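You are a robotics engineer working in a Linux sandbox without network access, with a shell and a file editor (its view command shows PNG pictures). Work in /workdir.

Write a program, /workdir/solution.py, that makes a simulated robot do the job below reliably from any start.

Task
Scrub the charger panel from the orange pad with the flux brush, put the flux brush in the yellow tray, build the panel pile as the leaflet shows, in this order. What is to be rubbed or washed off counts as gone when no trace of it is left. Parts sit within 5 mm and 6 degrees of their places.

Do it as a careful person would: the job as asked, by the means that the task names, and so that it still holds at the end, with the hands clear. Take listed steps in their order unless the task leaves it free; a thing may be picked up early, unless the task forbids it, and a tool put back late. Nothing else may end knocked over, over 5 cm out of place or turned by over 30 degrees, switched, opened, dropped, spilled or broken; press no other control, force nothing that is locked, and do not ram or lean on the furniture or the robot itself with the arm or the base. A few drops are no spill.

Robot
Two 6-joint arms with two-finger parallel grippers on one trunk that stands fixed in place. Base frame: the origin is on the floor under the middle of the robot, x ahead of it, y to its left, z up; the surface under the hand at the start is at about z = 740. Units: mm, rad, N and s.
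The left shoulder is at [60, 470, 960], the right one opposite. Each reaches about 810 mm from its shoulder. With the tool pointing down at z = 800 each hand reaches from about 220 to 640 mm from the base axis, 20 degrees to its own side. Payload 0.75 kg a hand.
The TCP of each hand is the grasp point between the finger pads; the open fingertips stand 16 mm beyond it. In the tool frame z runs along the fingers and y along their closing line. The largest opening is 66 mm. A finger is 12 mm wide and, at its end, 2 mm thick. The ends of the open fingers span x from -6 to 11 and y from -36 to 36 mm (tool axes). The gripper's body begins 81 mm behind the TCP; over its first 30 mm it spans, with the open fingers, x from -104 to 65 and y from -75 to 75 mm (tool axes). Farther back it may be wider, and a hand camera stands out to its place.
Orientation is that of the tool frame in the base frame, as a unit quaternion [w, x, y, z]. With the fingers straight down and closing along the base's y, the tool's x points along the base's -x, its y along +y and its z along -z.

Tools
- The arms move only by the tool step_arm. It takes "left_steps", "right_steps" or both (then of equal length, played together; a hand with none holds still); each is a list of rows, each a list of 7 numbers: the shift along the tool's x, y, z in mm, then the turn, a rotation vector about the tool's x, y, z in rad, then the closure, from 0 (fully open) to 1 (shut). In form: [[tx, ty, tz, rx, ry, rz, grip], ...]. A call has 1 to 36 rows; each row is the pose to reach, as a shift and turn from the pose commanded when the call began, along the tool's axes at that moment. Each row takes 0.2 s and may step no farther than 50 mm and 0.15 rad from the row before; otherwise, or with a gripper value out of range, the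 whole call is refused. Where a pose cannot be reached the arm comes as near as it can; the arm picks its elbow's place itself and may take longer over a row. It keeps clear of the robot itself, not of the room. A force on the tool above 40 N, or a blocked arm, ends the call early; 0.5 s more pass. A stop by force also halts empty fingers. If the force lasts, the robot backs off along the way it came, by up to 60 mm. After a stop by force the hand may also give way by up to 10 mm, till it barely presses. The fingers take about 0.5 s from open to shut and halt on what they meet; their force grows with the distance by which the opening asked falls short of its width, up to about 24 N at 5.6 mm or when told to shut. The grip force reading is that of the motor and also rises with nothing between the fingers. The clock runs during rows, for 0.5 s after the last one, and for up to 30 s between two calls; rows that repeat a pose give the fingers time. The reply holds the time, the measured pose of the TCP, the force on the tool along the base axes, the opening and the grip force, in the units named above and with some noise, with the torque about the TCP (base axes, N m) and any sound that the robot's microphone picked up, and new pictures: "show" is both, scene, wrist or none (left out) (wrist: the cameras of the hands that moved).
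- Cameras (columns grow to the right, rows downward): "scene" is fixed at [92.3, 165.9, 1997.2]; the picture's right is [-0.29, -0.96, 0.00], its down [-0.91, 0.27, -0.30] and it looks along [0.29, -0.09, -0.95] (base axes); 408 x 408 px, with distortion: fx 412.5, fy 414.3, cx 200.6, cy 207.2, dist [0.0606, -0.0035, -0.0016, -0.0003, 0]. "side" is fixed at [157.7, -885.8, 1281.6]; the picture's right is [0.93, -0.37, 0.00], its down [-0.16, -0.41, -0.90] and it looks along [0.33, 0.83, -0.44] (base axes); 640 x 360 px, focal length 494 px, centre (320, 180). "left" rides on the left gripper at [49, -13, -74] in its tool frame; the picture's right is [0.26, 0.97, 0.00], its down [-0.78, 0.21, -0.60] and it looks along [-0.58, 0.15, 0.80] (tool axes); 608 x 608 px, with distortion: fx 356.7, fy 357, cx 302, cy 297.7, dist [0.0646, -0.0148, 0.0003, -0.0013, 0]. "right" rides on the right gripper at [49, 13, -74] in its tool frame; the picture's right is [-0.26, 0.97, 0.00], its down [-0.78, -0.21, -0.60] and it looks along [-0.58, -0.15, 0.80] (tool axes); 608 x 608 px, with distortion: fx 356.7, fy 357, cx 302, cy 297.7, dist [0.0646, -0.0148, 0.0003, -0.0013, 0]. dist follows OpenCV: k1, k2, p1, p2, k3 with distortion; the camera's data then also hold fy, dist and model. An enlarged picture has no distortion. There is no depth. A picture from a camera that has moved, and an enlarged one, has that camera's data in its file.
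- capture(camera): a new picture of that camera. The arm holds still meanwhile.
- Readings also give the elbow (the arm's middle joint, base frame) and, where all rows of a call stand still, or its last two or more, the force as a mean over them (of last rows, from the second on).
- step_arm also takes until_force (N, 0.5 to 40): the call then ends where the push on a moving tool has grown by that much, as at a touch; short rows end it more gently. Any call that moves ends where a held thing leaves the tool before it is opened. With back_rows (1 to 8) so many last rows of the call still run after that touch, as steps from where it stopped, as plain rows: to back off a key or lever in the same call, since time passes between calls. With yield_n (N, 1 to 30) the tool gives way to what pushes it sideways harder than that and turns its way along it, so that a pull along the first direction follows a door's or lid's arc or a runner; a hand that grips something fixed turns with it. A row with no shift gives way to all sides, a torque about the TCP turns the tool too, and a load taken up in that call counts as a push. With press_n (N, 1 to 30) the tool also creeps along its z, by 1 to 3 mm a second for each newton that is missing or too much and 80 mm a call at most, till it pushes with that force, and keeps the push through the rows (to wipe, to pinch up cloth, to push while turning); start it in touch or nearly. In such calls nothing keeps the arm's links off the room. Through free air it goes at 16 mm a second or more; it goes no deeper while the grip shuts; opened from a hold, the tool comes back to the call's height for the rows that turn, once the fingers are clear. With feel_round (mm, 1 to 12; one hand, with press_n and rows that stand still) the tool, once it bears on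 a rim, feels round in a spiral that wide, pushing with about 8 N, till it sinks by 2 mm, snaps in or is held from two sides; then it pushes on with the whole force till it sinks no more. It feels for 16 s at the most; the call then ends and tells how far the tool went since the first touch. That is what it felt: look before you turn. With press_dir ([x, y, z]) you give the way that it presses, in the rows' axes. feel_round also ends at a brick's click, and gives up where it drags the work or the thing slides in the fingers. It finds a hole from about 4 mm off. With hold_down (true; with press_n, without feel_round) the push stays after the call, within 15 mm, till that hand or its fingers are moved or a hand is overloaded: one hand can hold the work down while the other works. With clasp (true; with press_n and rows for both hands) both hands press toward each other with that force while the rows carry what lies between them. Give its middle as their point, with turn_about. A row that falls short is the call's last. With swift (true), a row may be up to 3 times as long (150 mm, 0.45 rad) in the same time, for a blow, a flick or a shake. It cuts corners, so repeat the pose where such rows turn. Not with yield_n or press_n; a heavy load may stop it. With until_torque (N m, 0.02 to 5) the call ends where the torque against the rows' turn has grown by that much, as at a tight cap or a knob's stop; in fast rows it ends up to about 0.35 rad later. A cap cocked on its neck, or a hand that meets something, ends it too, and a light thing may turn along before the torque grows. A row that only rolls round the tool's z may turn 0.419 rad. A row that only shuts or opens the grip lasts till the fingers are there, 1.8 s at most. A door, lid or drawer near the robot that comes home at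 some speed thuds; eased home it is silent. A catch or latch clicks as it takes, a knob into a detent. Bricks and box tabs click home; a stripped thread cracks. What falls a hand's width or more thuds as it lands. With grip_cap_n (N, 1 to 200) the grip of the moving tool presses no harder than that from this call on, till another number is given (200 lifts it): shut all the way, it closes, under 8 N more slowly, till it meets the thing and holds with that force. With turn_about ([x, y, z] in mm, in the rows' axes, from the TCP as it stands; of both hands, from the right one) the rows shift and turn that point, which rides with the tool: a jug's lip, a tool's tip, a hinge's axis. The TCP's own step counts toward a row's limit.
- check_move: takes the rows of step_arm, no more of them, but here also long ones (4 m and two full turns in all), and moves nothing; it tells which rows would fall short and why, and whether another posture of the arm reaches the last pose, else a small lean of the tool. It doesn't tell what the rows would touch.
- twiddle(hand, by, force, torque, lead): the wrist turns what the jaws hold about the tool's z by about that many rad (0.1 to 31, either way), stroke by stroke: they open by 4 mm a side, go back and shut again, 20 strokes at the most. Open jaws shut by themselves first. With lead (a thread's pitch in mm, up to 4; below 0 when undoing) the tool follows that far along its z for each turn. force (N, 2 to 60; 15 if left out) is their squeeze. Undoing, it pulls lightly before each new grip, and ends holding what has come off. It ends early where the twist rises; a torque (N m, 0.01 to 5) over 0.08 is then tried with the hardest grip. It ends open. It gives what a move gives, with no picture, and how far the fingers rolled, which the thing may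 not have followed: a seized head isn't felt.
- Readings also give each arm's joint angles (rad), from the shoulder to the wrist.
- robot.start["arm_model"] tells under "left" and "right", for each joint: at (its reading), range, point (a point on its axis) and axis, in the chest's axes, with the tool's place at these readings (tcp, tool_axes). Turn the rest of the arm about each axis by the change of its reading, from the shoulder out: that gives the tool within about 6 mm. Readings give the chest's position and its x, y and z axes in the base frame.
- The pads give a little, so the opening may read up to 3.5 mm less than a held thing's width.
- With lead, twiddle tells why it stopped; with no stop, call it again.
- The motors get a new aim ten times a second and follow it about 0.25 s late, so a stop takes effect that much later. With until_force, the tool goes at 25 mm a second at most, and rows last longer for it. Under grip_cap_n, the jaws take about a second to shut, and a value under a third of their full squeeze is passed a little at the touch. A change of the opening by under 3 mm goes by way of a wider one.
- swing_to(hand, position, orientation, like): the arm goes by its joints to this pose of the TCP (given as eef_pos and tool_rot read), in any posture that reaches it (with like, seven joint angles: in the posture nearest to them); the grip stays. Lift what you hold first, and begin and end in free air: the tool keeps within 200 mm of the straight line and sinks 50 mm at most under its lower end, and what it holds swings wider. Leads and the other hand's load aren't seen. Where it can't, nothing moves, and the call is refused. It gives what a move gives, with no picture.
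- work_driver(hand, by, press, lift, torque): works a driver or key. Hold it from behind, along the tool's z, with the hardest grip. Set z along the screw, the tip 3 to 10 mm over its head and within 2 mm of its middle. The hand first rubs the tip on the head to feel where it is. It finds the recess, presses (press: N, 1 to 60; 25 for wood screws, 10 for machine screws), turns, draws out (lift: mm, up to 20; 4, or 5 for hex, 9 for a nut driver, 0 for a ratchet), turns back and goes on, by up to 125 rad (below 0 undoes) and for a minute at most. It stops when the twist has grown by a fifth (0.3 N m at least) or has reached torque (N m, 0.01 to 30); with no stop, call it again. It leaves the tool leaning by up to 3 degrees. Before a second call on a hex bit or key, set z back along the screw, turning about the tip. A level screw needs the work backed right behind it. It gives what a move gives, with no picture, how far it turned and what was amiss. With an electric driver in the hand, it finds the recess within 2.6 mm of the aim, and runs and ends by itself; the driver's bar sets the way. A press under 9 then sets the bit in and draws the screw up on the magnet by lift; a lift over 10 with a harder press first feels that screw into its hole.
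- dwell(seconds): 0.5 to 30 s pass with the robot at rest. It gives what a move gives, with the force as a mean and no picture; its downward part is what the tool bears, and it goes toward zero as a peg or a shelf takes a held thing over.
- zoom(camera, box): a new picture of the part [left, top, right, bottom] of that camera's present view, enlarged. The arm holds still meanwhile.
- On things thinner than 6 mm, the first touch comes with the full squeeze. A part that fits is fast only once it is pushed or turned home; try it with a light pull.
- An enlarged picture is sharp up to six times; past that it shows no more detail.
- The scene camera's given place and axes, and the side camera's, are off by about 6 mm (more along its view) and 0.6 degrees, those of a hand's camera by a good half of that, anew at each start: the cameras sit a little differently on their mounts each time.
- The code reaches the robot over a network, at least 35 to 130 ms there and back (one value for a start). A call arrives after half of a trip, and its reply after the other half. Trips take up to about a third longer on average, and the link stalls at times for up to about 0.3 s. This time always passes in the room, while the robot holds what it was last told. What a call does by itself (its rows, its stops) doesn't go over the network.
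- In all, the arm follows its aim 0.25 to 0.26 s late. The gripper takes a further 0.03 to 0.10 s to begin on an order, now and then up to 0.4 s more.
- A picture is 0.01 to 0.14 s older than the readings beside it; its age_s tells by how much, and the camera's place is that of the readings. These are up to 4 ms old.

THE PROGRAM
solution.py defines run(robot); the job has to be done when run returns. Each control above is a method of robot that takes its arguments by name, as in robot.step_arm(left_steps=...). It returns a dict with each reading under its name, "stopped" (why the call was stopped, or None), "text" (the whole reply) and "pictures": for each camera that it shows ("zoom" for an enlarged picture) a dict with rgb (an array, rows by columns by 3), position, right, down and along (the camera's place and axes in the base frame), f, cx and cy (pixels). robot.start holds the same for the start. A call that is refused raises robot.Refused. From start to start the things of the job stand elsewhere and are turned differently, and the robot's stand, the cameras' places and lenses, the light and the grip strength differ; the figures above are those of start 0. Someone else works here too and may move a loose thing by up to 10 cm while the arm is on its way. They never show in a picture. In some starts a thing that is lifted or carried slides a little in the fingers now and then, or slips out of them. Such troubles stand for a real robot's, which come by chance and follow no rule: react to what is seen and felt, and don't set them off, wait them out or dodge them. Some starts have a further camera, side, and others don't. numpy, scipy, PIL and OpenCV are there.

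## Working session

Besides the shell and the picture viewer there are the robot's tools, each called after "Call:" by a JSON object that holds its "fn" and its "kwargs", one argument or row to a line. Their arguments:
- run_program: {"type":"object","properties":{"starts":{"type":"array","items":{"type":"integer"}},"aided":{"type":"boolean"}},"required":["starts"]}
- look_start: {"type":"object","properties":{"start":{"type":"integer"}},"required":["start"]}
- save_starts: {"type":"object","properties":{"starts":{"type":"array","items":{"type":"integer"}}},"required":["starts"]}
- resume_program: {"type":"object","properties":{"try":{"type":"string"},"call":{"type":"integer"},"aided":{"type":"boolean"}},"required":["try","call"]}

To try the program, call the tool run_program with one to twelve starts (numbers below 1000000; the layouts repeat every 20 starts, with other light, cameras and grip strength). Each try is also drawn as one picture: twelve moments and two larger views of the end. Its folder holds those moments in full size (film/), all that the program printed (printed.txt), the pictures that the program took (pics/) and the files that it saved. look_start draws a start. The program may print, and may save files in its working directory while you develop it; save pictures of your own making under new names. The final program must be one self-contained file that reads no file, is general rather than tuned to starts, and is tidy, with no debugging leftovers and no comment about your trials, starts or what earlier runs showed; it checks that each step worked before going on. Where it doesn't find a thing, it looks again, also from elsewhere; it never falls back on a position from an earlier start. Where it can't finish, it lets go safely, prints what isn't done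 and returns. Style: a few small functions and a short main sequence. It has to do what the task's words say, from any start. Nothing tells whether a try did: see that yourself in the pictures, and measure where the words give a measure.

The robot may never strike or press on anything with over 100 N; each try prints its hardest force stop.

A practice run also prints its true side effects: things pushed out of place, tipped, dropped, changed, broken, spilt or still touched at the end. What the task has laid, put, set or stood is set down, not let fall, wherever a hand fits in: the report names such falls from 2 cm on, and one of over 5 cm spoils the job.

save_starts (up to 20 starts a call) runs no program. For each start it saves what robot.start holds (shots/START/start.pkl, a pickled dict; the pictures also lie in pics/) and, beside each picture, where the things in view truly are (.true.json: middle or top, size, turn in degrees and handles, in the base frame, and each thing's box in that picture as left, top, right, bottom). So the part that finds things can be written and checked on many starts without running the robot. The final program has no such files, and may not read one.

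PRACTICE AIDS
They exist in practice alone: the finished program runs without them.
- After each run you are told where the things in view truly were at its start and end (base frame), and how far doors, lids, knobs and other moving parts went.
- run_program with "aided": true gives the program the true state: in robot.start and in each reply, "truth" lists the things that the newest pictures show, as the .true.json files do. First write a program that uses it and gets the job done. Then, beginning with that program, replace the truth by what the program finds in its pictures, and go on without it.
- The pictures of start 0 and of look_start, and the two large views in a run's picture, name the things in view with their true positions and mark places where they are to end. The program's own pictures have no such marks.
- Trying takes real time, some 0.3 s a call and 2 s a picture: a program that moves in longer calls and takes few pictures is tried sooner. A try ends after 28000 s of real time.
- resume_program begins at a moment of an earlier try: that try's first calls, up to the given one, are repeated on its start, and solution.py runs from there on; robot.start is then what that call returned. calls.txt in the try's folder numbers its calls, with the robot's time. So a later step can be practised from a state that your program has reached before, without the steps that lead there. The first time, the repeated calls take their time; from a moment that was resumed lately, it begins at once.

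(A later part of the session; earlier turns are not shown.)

```bash
cd /workdir; cat src/e_cell*
```

```text
# ---------------------------------------------------------------- the workplace

ROBOT = [((-260, -620, 760), (170, 620, 835)), ((-230, -40, 0), (-130, 40, 2000))]
ON_BENCH = spread((30, 30, 0.01), (0.01, 0.01, 15))
ANYHOW = spread((30, 30, 10), (3, 3, 15))
ALL_ROUND = np.arange(0, 360, 10) * DEG
LAYOUT = [('carrier', [('carrier', np.eye(4))], 1), ('tray', [('tray', np.eye(4))], 1),
          ('pad', [('pad', np.eye(4)), ('panel', raised(PARTS_DOWN, PAD))], 1),
          ('panel', [('panel', np.eye(4))], 5), ('brush', [('brush', ON_ITS_SIDE)], 1)]


def place(group, T):
    return [Thing(kind, T @ local) for kind, local in group]


def shift(things, D):
    for thing in things:
        thing.T = D @ thing.T


def neighbours(known, things):
    return [other for other in known if other not in things and distance(other.T, things[0].T) < 260 and other.kind != 'leaflet']


def upright(thing):
    """A frame at the thing whose z axis points up."""
    return pose(thing.T[:3, 3])


class Cell:
    """The robot and what is known of the things round it."""

    def __init__(self, robot):
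        self.robot, self.reply = robot, robot.start
        self.scene = robot.start['pictures']['scene']
        self.scene_error = np.zeros(6)
        self.things, self.pile, self.furniture, self.area, self.calibrated = [], [], [], None, False
        self.arms = [Arm(self, 'left'), Arm(self, 'right')]

    def call(self, name, **arguments):
        try:
            reply = getattr(self.robot, name)(**arguments)
        except self.robot.Refused as refusal:
            raise Trouble(f'{name} was refused: {refusal}')
        if 'left_eef_pos' in reply:
            self.reply = reply
        for arm in self.arms:
            if arm.held:
                arm.held.T = arm.tool @ arm.in_hand
        return reply

    def all(self, *kinds):
        return [thing for thing in self.things if thing.kind in kinds]

    def one(self, kind):
        return self.all(kind)[0]

    def but(self, things):
        return [thing for thing in self.things if thing not in things]

    def other(self, arm):
        return self.arms[arm is self.arms[0]]

    def busy_arm(self):
        return next((arm for arm in self.arms if arm.held), None)

    def blocks(self, arm=None, without=(), floor=0.0):
        """Everything that this arm must keep clear of, as inverse poses and half sizes of boxes."""
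        boxes = [(np.eye(4), *box) for box in [((0, -2000, 0), (2000, 2000, BENCH + floor))] + ROBOT + self.furniture]
        boxes += [(thing.T, *box) for thing in self.but(without) for box in thing.model.blocks]
        boxes += self.other(arm).boxes() if arm else []
        return (np.array([inv(T @ pose(np.add(low, high) / 2)) for T, low, high in boxes]),
                np.array([np.subtract(high, low) / 2 for _, low, high in boxes]))

    def scene_camera(self, error):
        return camera_pose(self.scene) @ pose(error[:3], error[3:])

    def scene_view(self, points):
        """An enlarged picture of these points from the scene camera."""
        C = self.scene_camera(self.scene_error)
        pixels, size = View.of(self.scene, C).pixels(points), len(self.scene['rgb'])
        half = np.clip(np.ptp(pixels, axis=0).max() / 2 + 8, size / 12, size / 2)
        middle = np.clip((pixels.min(0) + pixels.max(0)) / 2, half, size - half)
        box = [int(round(v)) for v in (*(middle - half), *(middle + half))]
        blockers = np.vstack([arm.balls(arm.q)[0] + [0, 0, 0, 4] for arm in self.arms])
        return View.of(self.call('zoom', camera='scene', box=box)['pictures']['zoom'], C, blockers)

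    def close_up(self, things, margin=15):
        points = np.vstack([apply(thing.T, thing.shell()) for thing in things])
        return self.scene_view(np.vstack([points + [dx, dy, 0] for dx in (-margin, margin) for dy in (-margin, margin)]))

    def overview(self):
        return self.scene_view([(x, y, BENCH) for x in (200, 760) for y in (-560, 620)])

    def hand_view(self, arm, thing=None):
        """A picture of the hand's camera, at a size that suits the thing to be looked at."""
        picture = self.call('capture', camera=arm.hand)['pictures'][arm.hand]
        blockers = finger_balls(arm.reading('grip_width')) + [0, 0, 0, 1.5]
        if arm.held and arm.held is not thing:
            blockers = np.vstack([blockers, level(apply(arm.in_hand, arm.held.shell(12)), 6)])
        view = View.of(picture, arm.camera(arm.read_joints(), arm.errors), np.c_[apply(arm.tool, blockers[:, :3]), blockers[:, 3]])
        return view.reduced(apply(thing.T, thing.model.marks)) if thing else view


def candidates(view, group, centre, reach, yaws=ALL_ROUND):
    """Where on the bench the group may stand, as (score, things)."""
    T = flat(*centre, 0)
    return [(score, place(group, D @ T)) for score, D in search(view, place(group, T), T[:3, 3], reach, -np.asarray(yaws), 4.0, -UP)]


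def facing_right(view, things, choices):
    """Of the turns that look much alike, the one that fits best."""
    def agreement(things):
        drawn, owner = draw(view, things)
        mask = cv2.dilate((owner > 0).astype(np.uint8), np.ones((5, 5))) > view.hidden
        a, b = detail(drawn)[mask], detail(view.rgb)[mask]
        return (a * b).sum() / np.sqrt((a * a).sum() * (b * b).sum() + 1e-9)

    hub, tried = upright(things[0]), []
    for turn in choices:
        spun = moved(things, hub @ pose(turn=(0, 0, turn)) @ inv(hub))
        found = fit(view, spun, hub, ON_BENCH, reaches=(6, 3))
        tried.append((agreement(moved(spun, found.D)), moved(spun, found.D)))
    return max(tried, key=lambda item: item[0])[1]


def label_side(view, T):
    """The carrier's pose, turned so that its label lies at -y."""
    strip = grid(np.arange(-28, 29), (-97, -96, -95), FLOOR)
    return max((T, T @ pose(turn=(0, 0, np.pi))), key=lambda T: view.colours(apply(T, strip)).min(-1).mean())


def confirm(cell, things, sigma, others):
    """Look closely at things that were found roughly; returns the picture if they are there, and corrects their poses."""
    view, first = cell.close_up(things), things[0]
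    shift(things, fit(view, things, upright(first), sigma, others, reaches=(16, 8, 4)).D)
    if first.kind == 'carrier':
        shift(things, label_side(view, facing_right(view, things, (0, np.pi / 2))[0].T) @ inv(first.T))
    for thing in things:
        if thing.kind == 'panel' and first.kind != 'carrier':
            thing.T = facing_right(view, [thing], (0, np.pi))[0].T
    found = fit(view, things, upright(first), sigma, others, reaches=(4, 3))
    shift(things, found.D)
    DEBUG(view, first, replace(found, D=np.eye(4)), cell)
    return view if found.holds(6, 0.2 if first.kind == 'leaflet' else 0.5) else None


def discover(cell, guesses, known, sigma=ON_BENCH, patience=4):
    """Look closely at the best guesses that are none of the known things; yields those that hold, with their pictures."""
    tried = []
    for _, things in sorted(guesses, key=lambda guess: -guess[0]):
        first = things[0]
        if first.T[0, 3] < 180 or any(other.kind == first.kind and np.linalg.norm((first.T - other.T)[:2, 3]) < 50 for other in known + tried):
            continue
        tried += [replace(first), first]
        view = confirm(cell, things, sigma, neighbours(known, things))
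        if view:
            yield things, view
        elif not (patience := patience - 1):
            return


def find_furniture(cell):
    """Box in the shelf beside the bench's left end (its post, its board and its inside), and the wall cabinet."""
    x, y = np.mean([thing.T[0, 3] for thing in cell.all('panel', 'carrier')]), cell.one('holder').T[1, 3]
    strip = grid(np.arange(x - 190, x + 380, 4), np.arange(y + 53, y + 130), BENCH)
    colours = cell.scene_view(strip.reshape(-1, 3)).colours(strip)
    end = y + 55 + np.sqrt(np.linalg.norm(colours[:, 4:] - colours[:, :-4], axis=-1).clip(0, 40)).mean(0).argmax()
    SAY('bench end', end, end - y)
    cell.furniture = [((x - 15, end + 30, 0), (x + 60, 2000, 2000)), ((x, end + 30, 0), (2000, 2000, 990)),
                      ((x, end + 65, 0), (2000, 2000, 2000)), ((x + 290, -2000, 1050), (2000, 2000, 2000))]


def survey(cell):
    """Find all the things, and from them the furniture."""
    sights, cell.things = [], []
    for name, group, count in LAYOUT + [('rack', RACK, 1), ('leaflet', [('leaflet', LEANING)], 1)]:
        middle = np.mean([thing.T[:2, 3] for thing in cell.all('panel', 'carrier')] or [(480, 0)], axis=0)
        centre, reach, yaws = {'rack': (middle + [0, 370], 180, np.arange(-130, -49, 5) * DEG),
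                               'leaflet': (middle + [200, -60], 200, np.arange(-110, -69, 5) * DEG)}.get(name, ((480, 0), 560, ALL_ROUND))
        for attempt in range(3):
            overview = cell.overview() if attempt or not sights else overview
            found = list(itertools.islice(discover(cell, candidates(overview, group, centre, reach, yaws), cell.things), count))
            cell.things += [thing for things, _ in found for thing in things]
            sights, count = sights + found, count - len(found)
            if not count:
                break
        else:
            raise Trouble(f'no {name} was found')
    find_furniture(cell)
    cell.area = cv2.convexHull(np.float32(np.vstack([apply(t.T, t.shell())[:, :2] for t in cell.but(cell.all('leaflet'))])))
    return sights


def open_groups(cell):
    """The things that can be seen from above, in groups that move as one."""
    rack = cell.one('holder')
    standing = [sheet for sheet in cell.all(*THICK) if sheet not in cell.pile and distance(sheet.T, rack.T) < 120]
    groups = [[cell.one('carrier')] + cell.pile, [rack] + standing]
    return groups + [[thing] for thing in cell.but(sum(groups, []) + cell.all('leaflet') + [arm.held for arm in cell.arms])]


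def track(cell, view, things, sigma, reaches):
    """Fit things where they were; a panel's four boards are alike, so it may fit better one board further along."""
    T, others = things[0].T, neighbours(cell.things, things)
    found = fit(view, things, upright(things[0]), sigma, others, reaches=reaches)
    for step in (40, -40) if things[0].kind == 'panel' and not found.holds(share=0.9) else ():
        other = fit(view, things, upright(things[0]), sigma, others, T @ pose((step, 0, 0)) @ inv(T), reaches)
        found = other if other.holds(found.good + 4, found.good / max(found.visible, 1) + 0.1) else found
    DEBUG(view, things[0], found, cell)
    return found


def travelled(thing, D):
    """How far this motion takes any part of the thing sideways."""
    return np.linalg.norm((apply(D @ thing.T, thing.shell()) - apply(thing.T, thing.shell()))[:, :2], axis=1).max()


def follow_up(cell, things, view=None):
    """Correct the poses of things that are about where they were; tells whether they are."""
    found = track(cell, view or cell.close_up(things), things, ON_BENCH, (14, 6, 3))
    there = found.holds(6, 0.8 if things[0].kind == 'panel' else 0.6)
    if there:
        shift(things, found.D)
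    return there


def ground(cell, T):
    """How high above the bench a thing comes to lie here."""
    def over(kind, half):
        return np.all(np.abs(apply(inv(cell.one(kind).T), T[:3, 3])[:2]) < half)

    if over('carrier', 100):
        return max([FLOOR] + [sheet.T[2, 3] - BENCH + 1 for sheet in cell.pile if sheet.kind in THICK])
    return PAD * (over('pad', (95, 50)) or over('tray', (50, 117)))


def find_again(cell, things):
    """Search for things that were moved or have fallen: first near their last place, then all over the bench."""
    first, yaw = things[0], yaw_of(things[0].T)
    known = cell.but(things + cell.pile[:len(cell.pile) // 3 * 3])
    for centre, reach, yaws, sigma in ((first.T[:2, 3], 130, yaw + np.arange(-30, 31, 5) * DEG, ON_BENCH),
                                       ((480, 0), 560, ALL_ROUND, ON_BENCH), ((480, 0), 560, ALL_ROUND, ANYHOW)):
        overview = cell.overview()
        if first.kind in RESTING:
            guesses = [guess for way in RESTING[first.kind] for height in {0, PAD, ground(cell, cell.one('carrier').T)}
                       for guess in candidates(overview, [(first.kind, raised(way, height))], centre, reach, yaws)
                       if ground(cell, guess[1][0].T) == height]
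        else:
            foot = inv(flat(*first.T[:2, 3], yaw))
            guesses = candidates(overview, [(thing.kind, foot @ thing.T) for thing in things], centre, reach, yaws)
        for found, _ in discover(cell, guesses, known, sigma):
            return shift(things, found[0].T @ inv(first.T))
    print(f'The {first.kind} was not found again.')


def refresh(cell):
    """Look at everything anew."""
    lost = [things for things in open_groups(cell) if not follow_up(cell, things)]
    for things in sorted(lost, key=lambda things: things[0].kind in RESTING):
        find_again(cell, things)


def stow(arm):
    """Draw the arm straight back and up from wherever it starts, then turn it out of the picture."""
    folded = np.r_[arm.q[0], PARKED[1:3], arm.q[3], PARKED[4], arm.q[5]]
    high = np.r_[folded[0], -0.55, 1.75, folded[3], 1.9, folded[5]]
    way = [arm.q, high, np.r_[PARKED[0], high[1:3], 0, high[4], PARKED[5]], PARKED]
    arm.follow(np.vstack([joint_line(a, b, 15)[1:] for a, b in zip(way, way[1:])]))
    arm.take_over()


def viewpoints(cell, arm, count):
    """Postures, as unlike each other as can be, from which the hand's camera sees a panel."""
    rng, blocks, options = np.random.default_rng(0), cell.blocks(arm), []
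    panels = [panel for panel in cell.all('panel') if panel.T[2, 2] > 0]
    for _ in range(1500):
        panel = panels[rng.integers(len(panels))]
        C = axes((0, 0, 0), (*rng.uniform(-0.7, 0.7, 2), -1), (0, 1, 0)) @ pose(turn=(0, 0, rng.uniform(-np.pi, np.pi)))
        q = inverse(arm.hand, pose(panel.T[:3, 3] - C[:3, 2] * rng.uniform(200, 260)) @ C @ inv(arm.mount))
        if q is not None and np.abs(q[[3, 5]]).max() < 2 and q[2] > 0.8 and arm.clearance(q, blocks)[0] > 55:
            options.append(q)
    if len(options) < count:
        raise Trouble(f'the {arm.hand} hand has no view of a panel')
    chosen = [min(options, key=lambda q: np.abs(q[3:] - [0, 1.3, 0.5]).sum())]
    while len(chosen) < count:
        chosen.append(max(options, key=lambda q: min(np.linalg.norm((q - c) * [2, 2, 1, 1, 1.5, 0.5]) for c in chosen)))
    return chosen[:1] + sorted(chosen[1:], key=lambda q: q[5])


def adjust(cell, panels, sightings):
    """Fit the errors of both arms and of all cameras, and the panels' places, to every sighting."""
    def unpack(x):
        return x[:6], (x[6:18], x[18:30]), [panel.T @ flat(*v, 0) for panel, v in zip(panels, x[30:].reshape(-1, 3))]

    def residuals(x):
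        scene, errors, poses = unpack(x)
        out = [x / sigma]
        for arm, joints, view, matches in sightings:
            C = arm.camera(joints, errors[cell.arms.index(arm)]) if arm else cell.scene_camera(scene)
            out.append(misses(replace(view, C=C), poses, matches).ravel())
        return np.concatenate(out)

    per_arm = np.r_[np.array([0.7, 0.7, 0.7, 3, 3, 3]) * DEG, spread(2.5, 0.3)]
    sigma = np.r_[spread((5, 5, 10), 0.5), per_arm, per_arm, np.tile([100, 100, 1], len(panels))]
    start = np.r_[cell.scene_error, cell.arms[0].errors, cell.arms[1].errors, np.zeros(3 * len(panels))]
    solved = least_squares(residuals, start, x_scale='jac', loss='soft_l1', max_nfev=10)
    before = cell.scene_camera(cell.scene_error)
    cell.scene_error, errors, poses = unpack(solved.x)
    for arm, found in zip(cell.arms, errors):
        arm.errors = found
    for thing in cell.but(panels):
        seen = cell.scene_camera(cell.scene_error) @ inv(before) @ thing.T
        eye, height = cell.scene_camera(cell.scene_error)[:3, 3], thing.T[2, 3]
        point = eye + (seen[:3, 3] - eye) * (height - eye[2]) / (seen[2, 3] - eye[2])
        thing.T = pose(point - thing.T[:3, 3]) @ thing.T
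    for panel, T in zip(panels, poses):
        panel.T = T


def calibrate(cell, sights):
    """Let each hand look at the panels from several sides, to learn where it truly is."""
    panels = [panel for panel in cell.all('panel') if panel.T[2, 2] > 0]
    sightings = []
    for things, view in sights:
        if things[0] in panels:
            matches = fit(view, things, upright(things[0]), spread(20, 2), reaches=(4, 3)).matches
            sightings.append((None, None, view, [matches[0] + panels.index(things[0])] + matches[1:]))
    for arm in cell.arms:
        seen = 0
        for q in viewpoints(cell, arm, 5):
            arm.travel(q)
            view = cell.hand_view(arm)
            centre = view.C[:3, 3] + view.C[:3, 2] * 230
            near = [panel for panel in panels if np.linalg.norm(panel.T[:3, 3] - centre) < 230]
            guesses = [np.eye(4)] + [D for _, D in search(view, near, centre, 60, np.array([-4, 0, 4]) * DEG, 2.5)[:3]]
            best = max((fit(view, panels, view.C, spread(15, 5), start=D, reaches=(12, 6, 3)) for D in guesses), key=lambda found: found.good)
            if best.holds(20):
                sightings.append((arm, arm.read_joints(), view, best.matches))
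                adjust(cell, panels, sightings)
                seen += 1
        arm.park()
        if seen < 3:
            raise Trouble(f'the {arm.hand} hand could not be calibrated')
    find_furniture(cell)
    cell.calibrated = True
```

```bash
cd /workdir; cat src/f_panels*
```

```text
# ---------------------------------------------------------------- taking and setting down

NEAR = spread((15, 15, 3), (0.7, 0.7, 8))
SLENDER = spread((15, 15, 0.3), (0.2, 0.2, 8))
IN_HAND = spread((5, 3, 5), (3, 9, 3))


@dataclass
class Hold:
    G: np.ndarray        # the tool's pose in the thing's frame
    opening: float
    widths: tuple        # the least and the most that the shut fingers may read
    cost: float


def room(arm, poses, blocks, **how):
    """The least gap on the way through these tool poses; far below zero where the arm cannot follow them."""
    path = []
    for T in poses:
        path.append(inverse(arm.hand, T))
        if path[-1] is None or np.abs(path[-1] - path[-min(2, len(path))]).max() > 1.1:
            return -1000.0
    spare = np.minimum(path - LOW, HIGH - path) * [20, 80, 32, 20, 60, 20]
    return min(arm.clearance(path, blocks, **how).min(), 5 + spare.min())


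def backed(T, way):
    return T @ pose((0, 0, -way))


def clear_height(cell, T):
    """How far a thing at T has to be raised to be free of the carrier's posts, or of its neighbours."""
    return max(35.0, BENCH + 95 - T[2, 3]) if distance(cell.one('carrier').T, T) < 130 else 35.0


def look(cell, arm, thing, sigma=None):
    """Correct a thing's pose from a picture of the hand's camera."""
    view, sigma = cell.hand_view(arm, thing), (SLENDER if thing.kind == 'brush' else NEAR) if sigma is None else sigma
    for reaches in ((12, 5, 3), (30, 14, 6, 3)):
        found = track(cell, view, [thing], sigma, reaches)
        if found.holds(min(8, len(thing.model.marks) // 6), 0.55) and travelled(thing, found.D) < 20:
            return shift([thing], found.D)
    raise Trouble(f'the {thing.kind} is not where it was')


def measure_held(cell, arm, view, frame, sigma):
    """Correct how the held thing lies in the fingers, if the picture shows it well; sigma is its freedom in the frame."""
    thing = arm.held
    for reaches in ((14, 5, 3), (38, 14, 6, 3)):
        found = fit(view, [thing], frame, sigma, neighbours(cell.things, [thing]), reaches=reaches)
        DEBUG(view, thing, found, cell)
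        if found.holds(7, 0.6) and distance(found.D @ thing.T, thing.T) < 25:
            thing.T = found.D @ thing.T
            arm.in_hand = inv(arm.tool) @ thing.T
            return


def approach(cell, arm, thing, T, opening):
    """Bring the hand to where it sees the thing and has a straight way on to T, and look."""
    blocks = cell.blocks(arm, [thing])
    options = [backed(T, 75), raised(backed(T, 45), 25), raised(T, 60), backed(T, 40), raised(T, 25)]
    arm.travel(next((V for V in options if room(arm, [V, *between(V, T, 20)], blocks, opening=opening, skip=3) > 4), T), opening=opening)
    look(cell, arm, thing)


def grasp(arm, thing, hold):
    arm.width = arm.grip(0)
    SAY('width', arm.width)
    if not hold.widths[0] <= arm.width <= hold.widths[1]:
        raise Trouble(f'the fingers missed the {thing.kind}')
    arm.held, arm.hold, arm.in_hand, arm.came_from = thing, hold, inv(arm.tool) @ thing.T, thing.T


def holding(arm):
    return arm.held is not None and arm.reading('grip_width') > 0.45 * arm.width


def check_hold(cell, arm):
    """Feel that the thing is still in the fingers and, for a panel held from above, see how it lies in them."""
    if not holding(arm):
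        raise Trouble(f'the {arm.held.kind} has slipped out of the fingers')
    if arm.held.kind == 'panel' and isinstance(arm.hold, Hold):
        measure_held(cell, arm, cell.hand_view(arm, arm.held), backed(arm.tool, -10), IN_HAND)


def check_below(cell, arm, point, kinds=('carrier', 'tray', 'pad')):
    """Make sure that what the hand has come to was not moved meanwhile, as far as that can be seen.
    A doubt that a clear look has already laid to rest is not raised again."""
    thing, in_sight = min(cell.all(*kinds), key=lambda thing: np.linalg.norm(thing.T[:3, 3] - point)), 0
    if np.linalg.norm(thing.T[:3, 3] - point) > 110:
        return
    for picture, sigma in ((lambda: cell.close_up([thing]), ON_BENCH), (lambda: cell.hand_view(arm, thing), NEAR)):
        found = track(cell, picture(), [thing], sigma, (10, 4, 3))
        if found.holds(5) and travelled(thing, found.D) < 7:
            return
        in_sight = max(in_sight, found.visible)
    if in_sight > 10 and (thing.doubted is None or distance(thing.doubted, thing.T) > 3):
        thing.doubted = thing.T
        raise Trouble(f'the {thing.kind} is not where it was')


def land(arm, T):
    """Go the last bit down to T: once more if friction holds the hand back, and easing off if it bears on something."""
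    arm.glide(T, pace=0.12)
    NOTE('landed', arm, T)
    lag, push = arm.tool[2, 3] - T[2, 3], arm.reading('force')[2]
    if lag > 1 and push > 13:
        arm.glide(raised(T, lag + 0.5), pace=0.12)
    elif lag > 2 and push < 8:
        arm.settle(inverse(arm.hand, T, SLACK), 2, 1)
    NOTE('   then', arm, T)
    return arm.tool[2, 3] - T[2, 3]


def take(cell, arm, thing, hold):
    """Take a thing from above and lift it clear."""
    approach(cell, arm, thing, raised(thing.T @ hold.G, 18), hold.opening)
    arm.glide(raised(thing.T @ hold.G, 18), within=2.5)
    look(cell, arm, thing)
    T = thing.T @ hold.G
    arm.glide(raised(T, 13), pace=0.2, within=1.2)
    if land(arm, T) > 7:
        raise Trouble(f'the fingers did not get down beside the {thing.kind}')
    grasp(arm, thing, hold)
    arm.glide(raised(T, clear_height(cell, thing.T)), pace=0.25)
    check_hold(cell, arm)


def carry(cell, arm, goal):
    """Bring the held thing over its goal."""
    arm.travel(raised(goal, clear_height(cell, goal)) @ inv(arm.in_hand))
    check_below(cell, arm, goal[:3, 3])
    check_hold(cell, arm)


def set_down(cell, arm, goal, within=0.9):
    """Lower the held thing and let go; on the way, the scene camera corrects a panel's aim."""
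    height = clear_height(cell, goal)
    for top, bottom, accuracy, pace in ((height, 22, 2.5 * within, 0.3), (22, 6, within, 0.15)):
        if arm.held.kind == 'panel':
            measure_held(cell, arm, cell.close_up([arm.held]), arm.held.T, spread((6, 6, 0.1), (0.05, 0.05, 1)))
        T = goal @ inv(arm.in_hand)
        arm.glide(raised(T, top), raised(T, bottom), pace=pace, within=accuracy)
    NOTE('over goal', arm, raised(T, 6))
    land(arm, T)
    arm.held.T, arm.held = goal, None
    arm.grip(arm.width + 8)
    arm.glide(raised(T, 14), pace=0.12)
    arm.glide(raised(T, height), pace=0.4)


def panel_holds():
    """The ways to hold a panel by one of its transformers, the tool leaning about its closing line."""
    holds = []
    for x, (closing, middle, opening, widths, cost), sign, lean in itertools.product(
            (-60, -20, 20, 60), (((1, 0, 0), (5.3, -8), 34, (16, 26), 0), ((0, 1, 0), (4, -7), 25, (12, 19), 8)), (1, -1),
            np.array([0, 12, -12, 24, -24, 32, -32, 39, -39, 46, -46]) * DEG):
        z = rot(np.multiply(closing, lean)) @ -UP
        tips = np.array([x + middle[0], middle[1], 5.5 + 6 * abs(np.sin(lean))]) + z * [5, 5, 0]
        G = axes(tips, z, np.multiply(closing, sign)) @ pose((-2.5, 0, -16))
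        holds.append(Hold(G, opening, widths, cost + 25 * lean ** 2 + abs(x) / 10))
    return holds


def neck_holds(up):
    """Holds on the slanted neck of the brush from above, the tool leaning about its closing line."""
    holds, across = [], np.array([0.56, 0.83, 0])
    for lean, side in itertools.product(np.array([0, 10, 20, 30, -8, -16, -24]) * DEG, (1, -1)):
        z = rot(-across * lean * up) @ (-UP * up)
        tips = np.array([7, -2, 0]) + z * (5.3 - 6 * np.sin(abs(lean))) / np.cos(lean)
        holds.append(Hold(axes(tips, z, across * side) @ pose((-2.5, 0, -16)), 30, (6, 16), abs(lean) * 10))
    return holds


HOLDS = {('panel', True): panel_holds(), ('brush', True): neck_holds(1), ('brush', False): neck_holds(-1)}


def holds(thing):
    return HOLDS[thing.kind, thing.kind == 'panel' or thing.T[2, 2] > 0]


def hold_costs(cell, thing, T):
    """For each arm and each hold, how cramped it is to take or set down the thing at T."""
    rooms, height = [], clear_height(cell, T)
    for arm in cell.arms:
        blocks = cell.blocks(arm, [thing])
        rooms.append([room(arm, [raised(T @ hold.G, h) for h in (0, height / 2, height)], blocks, opening=hold.opening, skip=3)
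                      for hold in holds(thing)])
    return np.where(np.array(rooms) > 3, 2 * np.maximum(12 - np.array(rooms), 0), np.inf)


def hiding_costs(cell, panel, T):
    """For each arm and each hold, a cost for hiding the panel at T from the scene camera."""
    def in_sight(arm, q):
        balls = arm.balls(q, 20)[0]
        return np.sum(np.all(np.linalg.norm(np.cross(balls[:, None, :3] - eye, rays), axis=-1) > balls[:, 3:] + 12, axis=0))

    eye = cell.scene_camera(cell.scene_error)[:3, 3]
    rays = apply(T, panel.model.marks) - eye
    rays /= np.linalg.norm(rays, axis=1, keepdims=True)
    return np.array([[0 if (q := inverse(arm.hand, T @ hold.G)) is None else max(0, 20 - in_sight(arm, q))
                      for hold in holds(panel)] for arm in cell.arms])


def best_hold(cell, thing, costs):
    """The least cost, and the arm and hold that it belongs to."""
    costs = costs + [hold.cost for hold in holds(thing)]
    arm, hold = np.unravel_index(costs.argmin(), costs.shape)
    return costs.min(), cell.arms[arm], holds(thing)[hold]


def free_spots(cell, thing):
    """Poses on the pad or the bench where the thing lies clear of everything, those between the arms first."""
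    pad, shell = cell.one('pad'), thing.shell(20)
    lying = RESTING[thing.kind][int(thing.kind == 'brush' and thing.T[2, 2] < 0)]
    on_pad = [pad.T @ flat(0, 0, yaw, PAD) for yaw in (0, np.pi) if thing.kind == 'panel']
    on_bench = [flat(x, y, yaw * DEG) @ lying for x in range(240, 660, 30) for y in range(-450, 420, 30) for yaw in range(0, 360, 30)
                if cv2.pointPolygonTest(cell.area, (x, y), True) > 30]
    for poses, without in ((on_pad, [thing, pad]), (sorted(on_bench, key=lambda T: abs(T[1, 3]) + T[0, 3] / 3), [thing])):
        back, half = cell.blocks(without=without)
        for T in poses:
            if gaps(level(apply(T, shell), 0)[None], (back[1:], half[1:]))[0] > 14 and all(
                    cv2.pointPolygonTest(cell.area, point, True) > -15 for point in apply(T, thing.shell(200))[:, :2].tolist()):
                yield T


def plan_hop(cell, thing, target):
    """The best move, as (cost, arm, hold, spot), to a free spot from which the thing can go on at the target's costs.
    Next best is a spot that brings it within reach of an arm that can serve the target."""
    start, plans = hold_costs(cell, thing, thing.T), []
    target = np.minimum(target, np.where(np.isinf(start).all(1), target.min(1) + 200, np.inf)[:, None])
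    for spot in itertools.islice(free_spots(cell, thing), 300 if np.isfinite(start).any() else 0):
        costs = hold_costs(cell, thing, spot)
        cost, arm, hold = best_hold(cell, thing, start + costs)
        cost += best_hold(cell, thing, costs + target)[0]
        plans += [(cost, arm, hold, spot)] if cost < np.inf else []
        if sum(plan[0] < 200 for plan in plans) > 12:
            break
    return min(plans, key=lambda plan: plan[0], default=None)


def move(cell, thing, arm, hold, goal):
    take(cell, arm, thing, hold)
    carry(cell, arm, goal)
    set_down(cell, arm, goal)
    arm.park()
```

```bash
cd /workdir; cat src/g_plates* src/i_pile*
```

```text
# ---------------------------------------------------------------- plates pinched at an edge

@dataclass
class Pinch:
    point: tuple         # where the fingers cross the edge, in the thing's frame
    inward: tuple        # the way from there into the plate
    span: float          # how far off the opposite support is
    sink: float          # how far below the laid plate the lower finger can go
    angle: float         # of the fingers, in the plate's plane
    side: int            # on which side of the plate the tool's y axis lies
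    widths = (0.4, 6)

    def edge(self, T):
        """A frame on the edge of the plate lying at T: x into the plate, z up."""
        normal = T[:3, 2] * np.sign(T[2, 2])
        return axes(apply(T, self.point), normal, np.cross(normal, T[:3, :3] @ self.inward))

    @property
    def G(self):
        tips = np.add(self.point, np.multiply(self.inward, 14))
        return axes(tips, rot(UP * self.angle) @ self.inward, UP * self.side) @ pose((-2.5, 0, -16))


def hinged(span, tilt, drop=0.0):
    """An edge's pose in its frame when the plate is tilted about its opposite support, which lies `drop` lower."""
    return pose((span, 0, -drop), (0, tilt, 0)) @ pose((-span, 0, drop))


def laying(pinch, G, goal, tilt, steep, height):
    """Tool poses that bring the far edge down first, then lower the near edge on the lower finger and draw out."""
    E = pinch.edge(goal)
    local = inv(E) @ goal @ G
    depth, way = apply(local, (2.5, 0, 16))[0], E[:3, 0]
    down = E @ hinged(pinch.span, tilt) @ local
    low, free = [E @ pose(tip, (0, steep, 0)) @ pose((-depth, 0, WIDE / 2)) @ local
                 for tip in ((min(depth, 14), 0, 3 - pinch.sink / 5), (min(depth, 14) / 2.5, 0, 3 - pinch.sink))]
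    return [raised(down, height), down, low, free, pose(-16 * way + UP) @ free, pose(-33 * way + 45 * UP) @ free]


def best_laying(cell, arm, pinch, goal, blocks, least):
    """The flattest way to lay a plate at its goal that leaves the arm room, as (cost, tilt, steep)."""
    best, height, G = (np.inf, 0, 0), clear_height(cell, goal), pinch.G
    for tilt in np.arange(10, 51, 5) * DEG:
        above, down = laying(pinch, G, goal, tilt, tilt, height)[:2]
        first = room(arm, [above, down], blocks, opening=0, skip=3)
        if first < 5:
            continue
        for steep in max(tilt, least) + np.arange(0, 25, 6) * DEG:
            low, *leaving = laying(pinch, G, goal, tilt, steep, height)[2:]
            gap = min(first, room(arm, [down, *between(down, low, 30, 0.2), *leaving], blocks, opening=WIDE, skip=4) + 4)
            if gap >= 5 and steep < tilt + 30 * DEG:
                best = min(best, ((tilt + steep) / DEG / 3 + 2 * max(14 - gap, 0), tilt, steep))
        if tilt / DEG / 1.5 > best[0]:
            break
    return best


def lay(cell, arm, pinch, goal, tilt, steep):
    def poses():
        return laying(pinch, inv(arm.in_hand), goal, tilt, steep, clear_height(cell, goal))

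    arm.travel(poses()[0])
    check_below(cell, arm, goal[:3, 3])
    check_hold(cell, arm)
    measure_held(cell, arm, cell.close_up([arm.held]), arm.held.T, spread((12, 12, 0.4), (0.3, 0.3, 6)))
    above, down, low, free, out, away = poses()
    arm.glide(raised(above, -12), pace=0.3, within=1.0)
    NOTE('above', arm, raised(above, -12))
    for T in between(raised(above, -12), raised(down, 1), 22):
        arm.glide(T, pace=0.15)
        NOTE('down', arm, T)
    check_hold(cell, arm)
    arm.held.T, arm.held = goal, None
    way = between(down, low, 4, 0.02)
    arm.glide(*way, openings=np.minimum(np.linspace(4, 1.3 * WIDE, len(way)), WIDE), pace=0.2)
    NOTE('low', arm, low)
    SNAP(cell, arm)
    arm.glide(free, pace=0.1)
    NOTE('free', arm, free)
    arm.glide(out, pace=0.2)
    arm.glide(away, pace=0.4)


# ---------------------------------------------------------------- sheets

SHEET_OPENING = 26.0


def sheet_goals(T):
    """The poses in which a sheet lies the same as at T."""
    return [T @ pose(turn=turn) for turn in np.vstack([np.zeros(3), np.eye(3) * np.pi])]


def drawing_out(sheet, pinch):
    """Tool poses from above the standing sheet to the pinch, and up out of the rack."""
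    return [sheet.T @ pose((0, way, 0)) @ pinch.G for way in (37, 0, 58)]


def plan_sheet(cell, sheet, goal):
    """The best way to lay a sheet. The posts cannot hold the cover back, so there the finger sinks clear before it draws out."""
    plans, sink = [], 11 if sheet.kind == 'cover' else 2
    for arm in cell.arms:
        blocks = cell.blocks(arm, [sheet])
        for x, angle, side in itertools.product((0, -22, 22, -44, 44), np.array([0, -20, 20, -38, 38]) * DEG, (1, -1)):
            pinch = Pinch((x, 93, 0), (0, -1, 0), 172, sink, angle, side)
            cost = abs(x) / 10 + abs(angle) * 10 + 2 * max(8 - room(arm, drawing_out(sheet, pinch), blocks, opening=SHEET_OPENING), 0)
            if cost + 12 > min([plan[0] for plan in plans] + [200]):
                continue
            for T in sheet_goals(goal):
                more, tilt, steep = best_laying(cell, arm, pinch, T, blocks, 22 * DEG)
                plans.append((cost + more, arm, pinch, T, tilt, steep))
    best = min(plans, key=lambda plan: plan[0], default=[np.inf])
    if best[0] == np.inf:
        raise Trouble(f'no way to bring the {sheet.kind} to the carrier')
    return best[1:]


def move_sheet(cell, sheet, goal):
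    arm, pinch, goal, tilt, steep = plan_sheet(cell, sheet, goal)
    SAY(arm.hand, pinch, tilt / DEG, steep / DEG)
    arm.travel(raised(drawing_out(sheet, pinch)[0], 25), opening=SHEET_OPENING)
    look(cell, arm, sheet, spread((3, 3, 1), (0.5, 0.5, 1)))
    above, at, up = drawing_out(sheet, pinch)
    arm.glide(above, within=2)
    arm.glide(at, pace=0.25, within=2)
    NOTE('at sheet', arm, at)
    grasp(arm, sheet, pinch)
    arm.glide(up, pace=0.2)
    check_hold(cell, arm)
    lay(cell, arm, pinch, goal, tilt, steep)
    arm.park()


# ---------------------------------------------------------------- turning a panel over

LIFT_OPENINGS = np.linspace(36, 6, 7)


def panel_pinches():
    """The places on a panel's edges where a finger fits in between the parts, with their costs."""
    long_edges = [(-43, ((-7.5, 0), (-3, -20), (-12.5, 20), (-2, -38), (-15, 38))), (43, ((7, 0), (3, -20), (9.5, 20), (-2, -40), (10, 40)))]
    sites = [((x + step, y), (0, -np.sign(y)), 86, angle) for y, ways in long_edges for x, angle in ways for step in (0, -40, 40)]
    sites += [((80, -32), (-1, 0), 160, angle) for angle in (0, -20, 20, -40)] + [((-80, 32), (1, 0), 160, angle) for angle in (0, -20, -40)]
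    return [(np.hypot(*point) / 5 + abs(angle) / 4, Pinch((*point, BOARD / 2), (*inward, 0), span, 0, angle * DEG, side))
            for point, inward, span, angle in sites for side in (1, -1)]


def lifting(panel, pinch, tilt):
    """Tool poses that put the lower finger under the edge, then raise that edge about the far parts till the board lies along it."""
    E = pinch.edge(panel.T)
    local = inv(E) @ panel.T @ pinch.G
    edges = [hinged(pinch.span - 9, angle, 15)[:3, 3] for angle in np.linspace(0, tilt, len(LIFT_OPENINGS))]
    slack = np.linspace(4.5, -1, len(edges))
    poses = [E @ pose(edge, (0, tilt, 0)) @ pose((0, 0, opening / 2 - gap)) @ local for edge, opening, gap in zip(edges, LIFT_OPENINGS, slack)]
    return [backed(poses[0], 28)] + poses


def lift_options(cell, panel):
    """The ways to pick up a panel that lies parts down, best first, as (cost, arm, pinch, tilt)."""
    options = []
    for arm in cell.arms:
        blocks = cell.blocks(arm, [panel])
        for cost, pinch in panel_pinches():
            ways = []
            for tilt in np.arange(30, 56, 5) * DEG:
                poses = lifting(panel, pinch, tilt)
                gap = room(arm, poses + [raised(poses[-1], 35)], blocks, opening=LIFT_OPENINGS[0], skip=4)
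                if gap > 4:
                    ways.append((cost + tilt / DEG / 2 + 2 * max(12 - gap, 0), arm, pinch, tilt))
            options += sorted(ways, key=lambda way: way[0])[:1]
    return sorted(options, key=lambda option: option[0])


def lift_by_edge(cell, arm, panel, pinch, tilt):
    approach(cell, arm, panel, lifting(panel, pinch, tilt)[0], LIFT_OPENINGS[0])
    arm.glide(lifting(panel, pinch, tilt)[0], within=2.5)
    look(cell, arm, panel)
    near, under, *rising = lifting(panel, pinch, tilt)
    arm.glide(backed(under, 18), pace=0.2, within=1.0)
    arm.glide(under, pace=0.15)
    NOTE('under', arm, under)
    SNAP(cell, arm)
    arm.glide(*rising, openings=LIFT_OPENINGS[1:], pace=0.15)
    NOTE('risen', arm, rising[-1])
    SNAP(cell, arm)
    grasp(arm, panel, pinch)
    arm.in_hand = inv(pinch.G)
    arm.glide(raised(arm.tool, 35), pace=0.25)
    SNAP(cell, arm)
    check_hold(cell, arm)


# ---------------------------------------------------------------- the pile

def leaflet():
    """The parts of the pile from the bottom up, each with its pose in the carrier; the panels keep 1 mm farther out, clear of each other."""
    floor = FLOOR
    for sheet in ('separator', 'separator', 'cover'):
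        yield 'panel', pose((0, 46, floor))
        yield 'panel', pose((0, -46, floor))
        yield sheet, pose((0, 0, floor + LAYER + THICK[sheet] / 2))
        floor += LAYER + THICK[sheet]


def next_place(cell, further=0):
    """The kind of the pile's next part, or of a later one, and its pose."""
    kind, local = list(leaflet())[len(cell.pile) + further]
    return kind, cell.one('carrier').T @ local


def plan_turning(cell, panel, target):
    """The best way to turn a panel over onto a free spot, if possible one from which it can go on to the target."""
    options, plans = lift_options(cell, panel)[:24], []
    for spot in itertools.islice(free_spots(cell, panel), 250 if options else 0):
        onward = None
        for cost, arm, pinch, lift in options:
            more, tilt, steep = best_laying(cell, arm, pinch, spot, cell.blocks(arm, [panel]), 30 * DEG)
            if more < np.inf:
                onward = onward or min(best_hold(cell, panel, hold_costs(cell, panel, spot) + target)[0], 80)
                plans.append((cost + more + onward, onward < 80, arm, pinch, lift, spot, tilt, steep))
        if sum(plan[1] for plan in plans) > 12:
            break
    return min(plans, key=lambda plan: plan[0])[2:] if plans else None


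def turn_over(cell, panel, arm, pinch, lift, spot, tilt, steep):
    SAY('turn', arm.hand, pinch, lift / DEG, twist(spot), tilt / DEG, steep / DEG)
    lift_by_edge(cell, arm, panel, pinch, lift)
    lay(cell, arm, pinch, spot, tilt, steep)
    arm.park()
    if not follow_up(cell, [panel]):
        raise Trouble('the panel does not lie where it was laid')


def hooks(carrier):
    """Ways to hook the shut fingers into a corner post, as (tool pose, outward direction, lean)."""
    for corner, lean, side in itertools.product(rect(0, 0, 162, 148), np.array([0, 10, 20]) * DEG, (1, -1)):
        way = carrier.T[:3, :2] @ corner / np.linalg.norm(corner)
        yield axes(apply(carrier.T, (*corner, 72)), -UP - way * np.tan(lean), way * side) @ pose((-2.5, 0, 4)), way, lean


def pull_nearer(cell, carrier):
    """Draw the carrier about 3 cm toward a shoulder, if possible where nothing lies in its way."""
    load, plans = [thing for thing in cell.all('carrier', *RESTING) if in_carrier(cell, thing)], []
    back, half = cell.blocks(without=load)
    for arm, (T, way, lean) in itertools.product(cell.arms, hooks(carrier)):
        pulled = apply(carrier.T, carrier.shell(12)) + 40 * way
        gap = min(room(arm, [raised(T, 40), raised(T, 20), T], cell.blocks(arm), opening=0),
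                  room(arm, [T, pose(52 * way) @ T], cell.blocks(arm, load), opening=0))
        cost = np.linalg.norm(pulled.mean(0) - links(arm.hand, arm.q)[0]) + lean * 30 + 2 * max(8 - gap, 0)
        if gap > 1.5:
            plans.append((cost + 50 * (gaps(level(pulled, 0)[None], (back[1:], half[1:]))[0] < 3), arm, T, way))
    if not plans:
        raise Trouble('the carrier is out of reach')
    _, arm, T, way = min(plans, key=lambda plan: plan[0])
    SAY('pull', arm.hand, twist(T), way)
    arm.travel(raised(T, 45), within=2, opening=0)
    check_below(cell, arm, carrier.T[:3, 3])
    arm.glide(T, pace=0.25)
    NOTE('hooked', arm, T)
    arm.glide(pose(52 * way) @ T, pace=0.12)
    NOTE('pulled', arm, pose(52 * way) @ T)
    shift(load, pose(25 * way))
    arm.glide(pose(32 * way) @ T, pose(32 * way) @ raised(T, 45), pace=0.25)
    arm.park()
    refresh(cell)


def choose(cell, loose, goals):
    """The next thing to do to fill one of the places with a loose panel, as (function, panel, further arguments).
    First comes a panel that lies on others or off its place in the carrier, last the scrubbed one."""
    def nearest(panel):
        return min(goals, key=lambda goal: distance(panel.T, goal))

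    astray = [p for p in loose if in_carrier(cell, p) or p.T[2, 3] > BENCH + PAD + 4 + PANEL * (p.T[2, 2] < 0)]
    astray = sorted(astray, key=lambda p: 10 * apply(p.T, p.shell())[:, 2].max() + distance(p.T, nearest(p)))[-1:]
    goal = nearest(astray[0]) if astray else goals[0]
    across = raised(goal, 20) @ pose((0, -2 * apply(inv(cell.one('carrier').T), goal[:3, 3])[1], 0))
    face_up, plans = [panel for panel in astray or loose if panel.T[2, 2] > 0], []
    hiding = hiding_costs(cell, loose[0], goal)
    for panel in face_up:
        start = hold_costs(cell, panel, panel.T)
        cost, arm, hold = best_hold(cell, panel, start + hold_costs(cell, panel, goal) + hiding)
        plans.append((cost + 15 * np.isfinite(start + hold_costs(cell, panel, across)).any(), panel, arm, hold, goal))
    if plans and min(plan[0] for plan in plans) < np.inf:
        return move, *min(plans, key=lambda plan: plan[0])[1:]
    target = hold_costs(cell, (astray or loose)[0], goal) + hiding
    if np.isinf(target).all() and goal[0, 3] > 560:
        return pull_nearer, cell.one('carrier')
    for panel in face_up:
        if plan := plan_hop(cell, panel, target):
            return move, panel, *plan[1:]
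    for panel in sorted([panel for panel in astray or loose if panel not in face_up], key=lambda p: -distance(p.T, cell.one('pad').T)):
        if plan := plan_turning(cell, panel, target):
            return turn_over, panel, *plan
    raise Trouble('no way to bring a panel to the carrier')


def in_carrier(cell, thing):
    return distance(thing.T, cell.one('carrier').T) < 130


def in_place(thing, goal, within):
    offs = [twist(inv(T) @ thing.T) for T in ([goal] if thing.kind == 'panel' else sheet_goals(goal))]
    return any(np.linalg.norm(off[:3]) < within and np.linalg.norm(off[3:]) < 2 * DEG for off in offs)


def lies_well(panel, goal, slack):
    """Whether a panel lies in its place and in its own half of the carrier."""
    return in_place(panel, goal, 2.9 + slack) and np.abs(apply(inv(goal) @ panel.T, panel.shell())[:, 1]).max() < 46.1 + slack


def look_into_carrier(cell):
    """See from above where the carrier is, and the parts on top of the pile."""
    carrier = cell.one('carrier')
    view = cell.close_up([carrier])
    for things in [[carrier] + cell.pile] + [[part] for part in cell.but(cell.pile) if part.kind in RESTING and in_carrier(cell, part)]:
        if not follow_up(cell, things, view):
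            raise Trouble(f'the {things[0].kind} is not where it was')
        SAY('off', things[0].kind, twist(inv(carrier.T) @ things[0].T) / spread(1, 1))
    TRUE(cell)


def add_panels(cell):
    """Lay two panels side by side; one that lies off its place is taken up and laid again."""
    for turn in range(10):
        loose, places = [panel for panel in cell.all('panel') if panel not in cell.pile], [next_place(cell, k)[1] for k in (0, 1)]
        laid = [next((panel for panel in loose if lies_well(panel, T, min(turn, 6) / 10)), None) for T in places]
        if all(laid):
            return cell.pile.extend(laid)
        action, thing, *arguments = choose(cell, [p for p in loose if p not in laid], [T for T, p in zip(places, laid) if not p])
        SAY('next', action.__name__, twist(thing.T).round(1), [a.hand if isinstance(a, Arm) else round(a.cost) if isinstance(a, Hold) else '' for a in arguments])
        action(cell, thing, *arguments)
        look_into_carrier(cell)
    raise Trouble('the panels do not lie in their places')


def add_sheet(cell):
    kind, goal = next_place(cell)
    sheet = min([sheet for sheet in cell.all(kind) if sheet not in cell.pile], key=lambda sheet: distance(sheet.T, goal))
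    if not in_carrier(cell, sheet):
        move_sheet(cell, sheet, goal)
    look_into_carrier(cell)
    if not in_place(sheet, next_place(cell)[1], 4.5):
        raise Trouble(f'the {kind} does not lie in its place')
    cell.pile.append(sheet)
```

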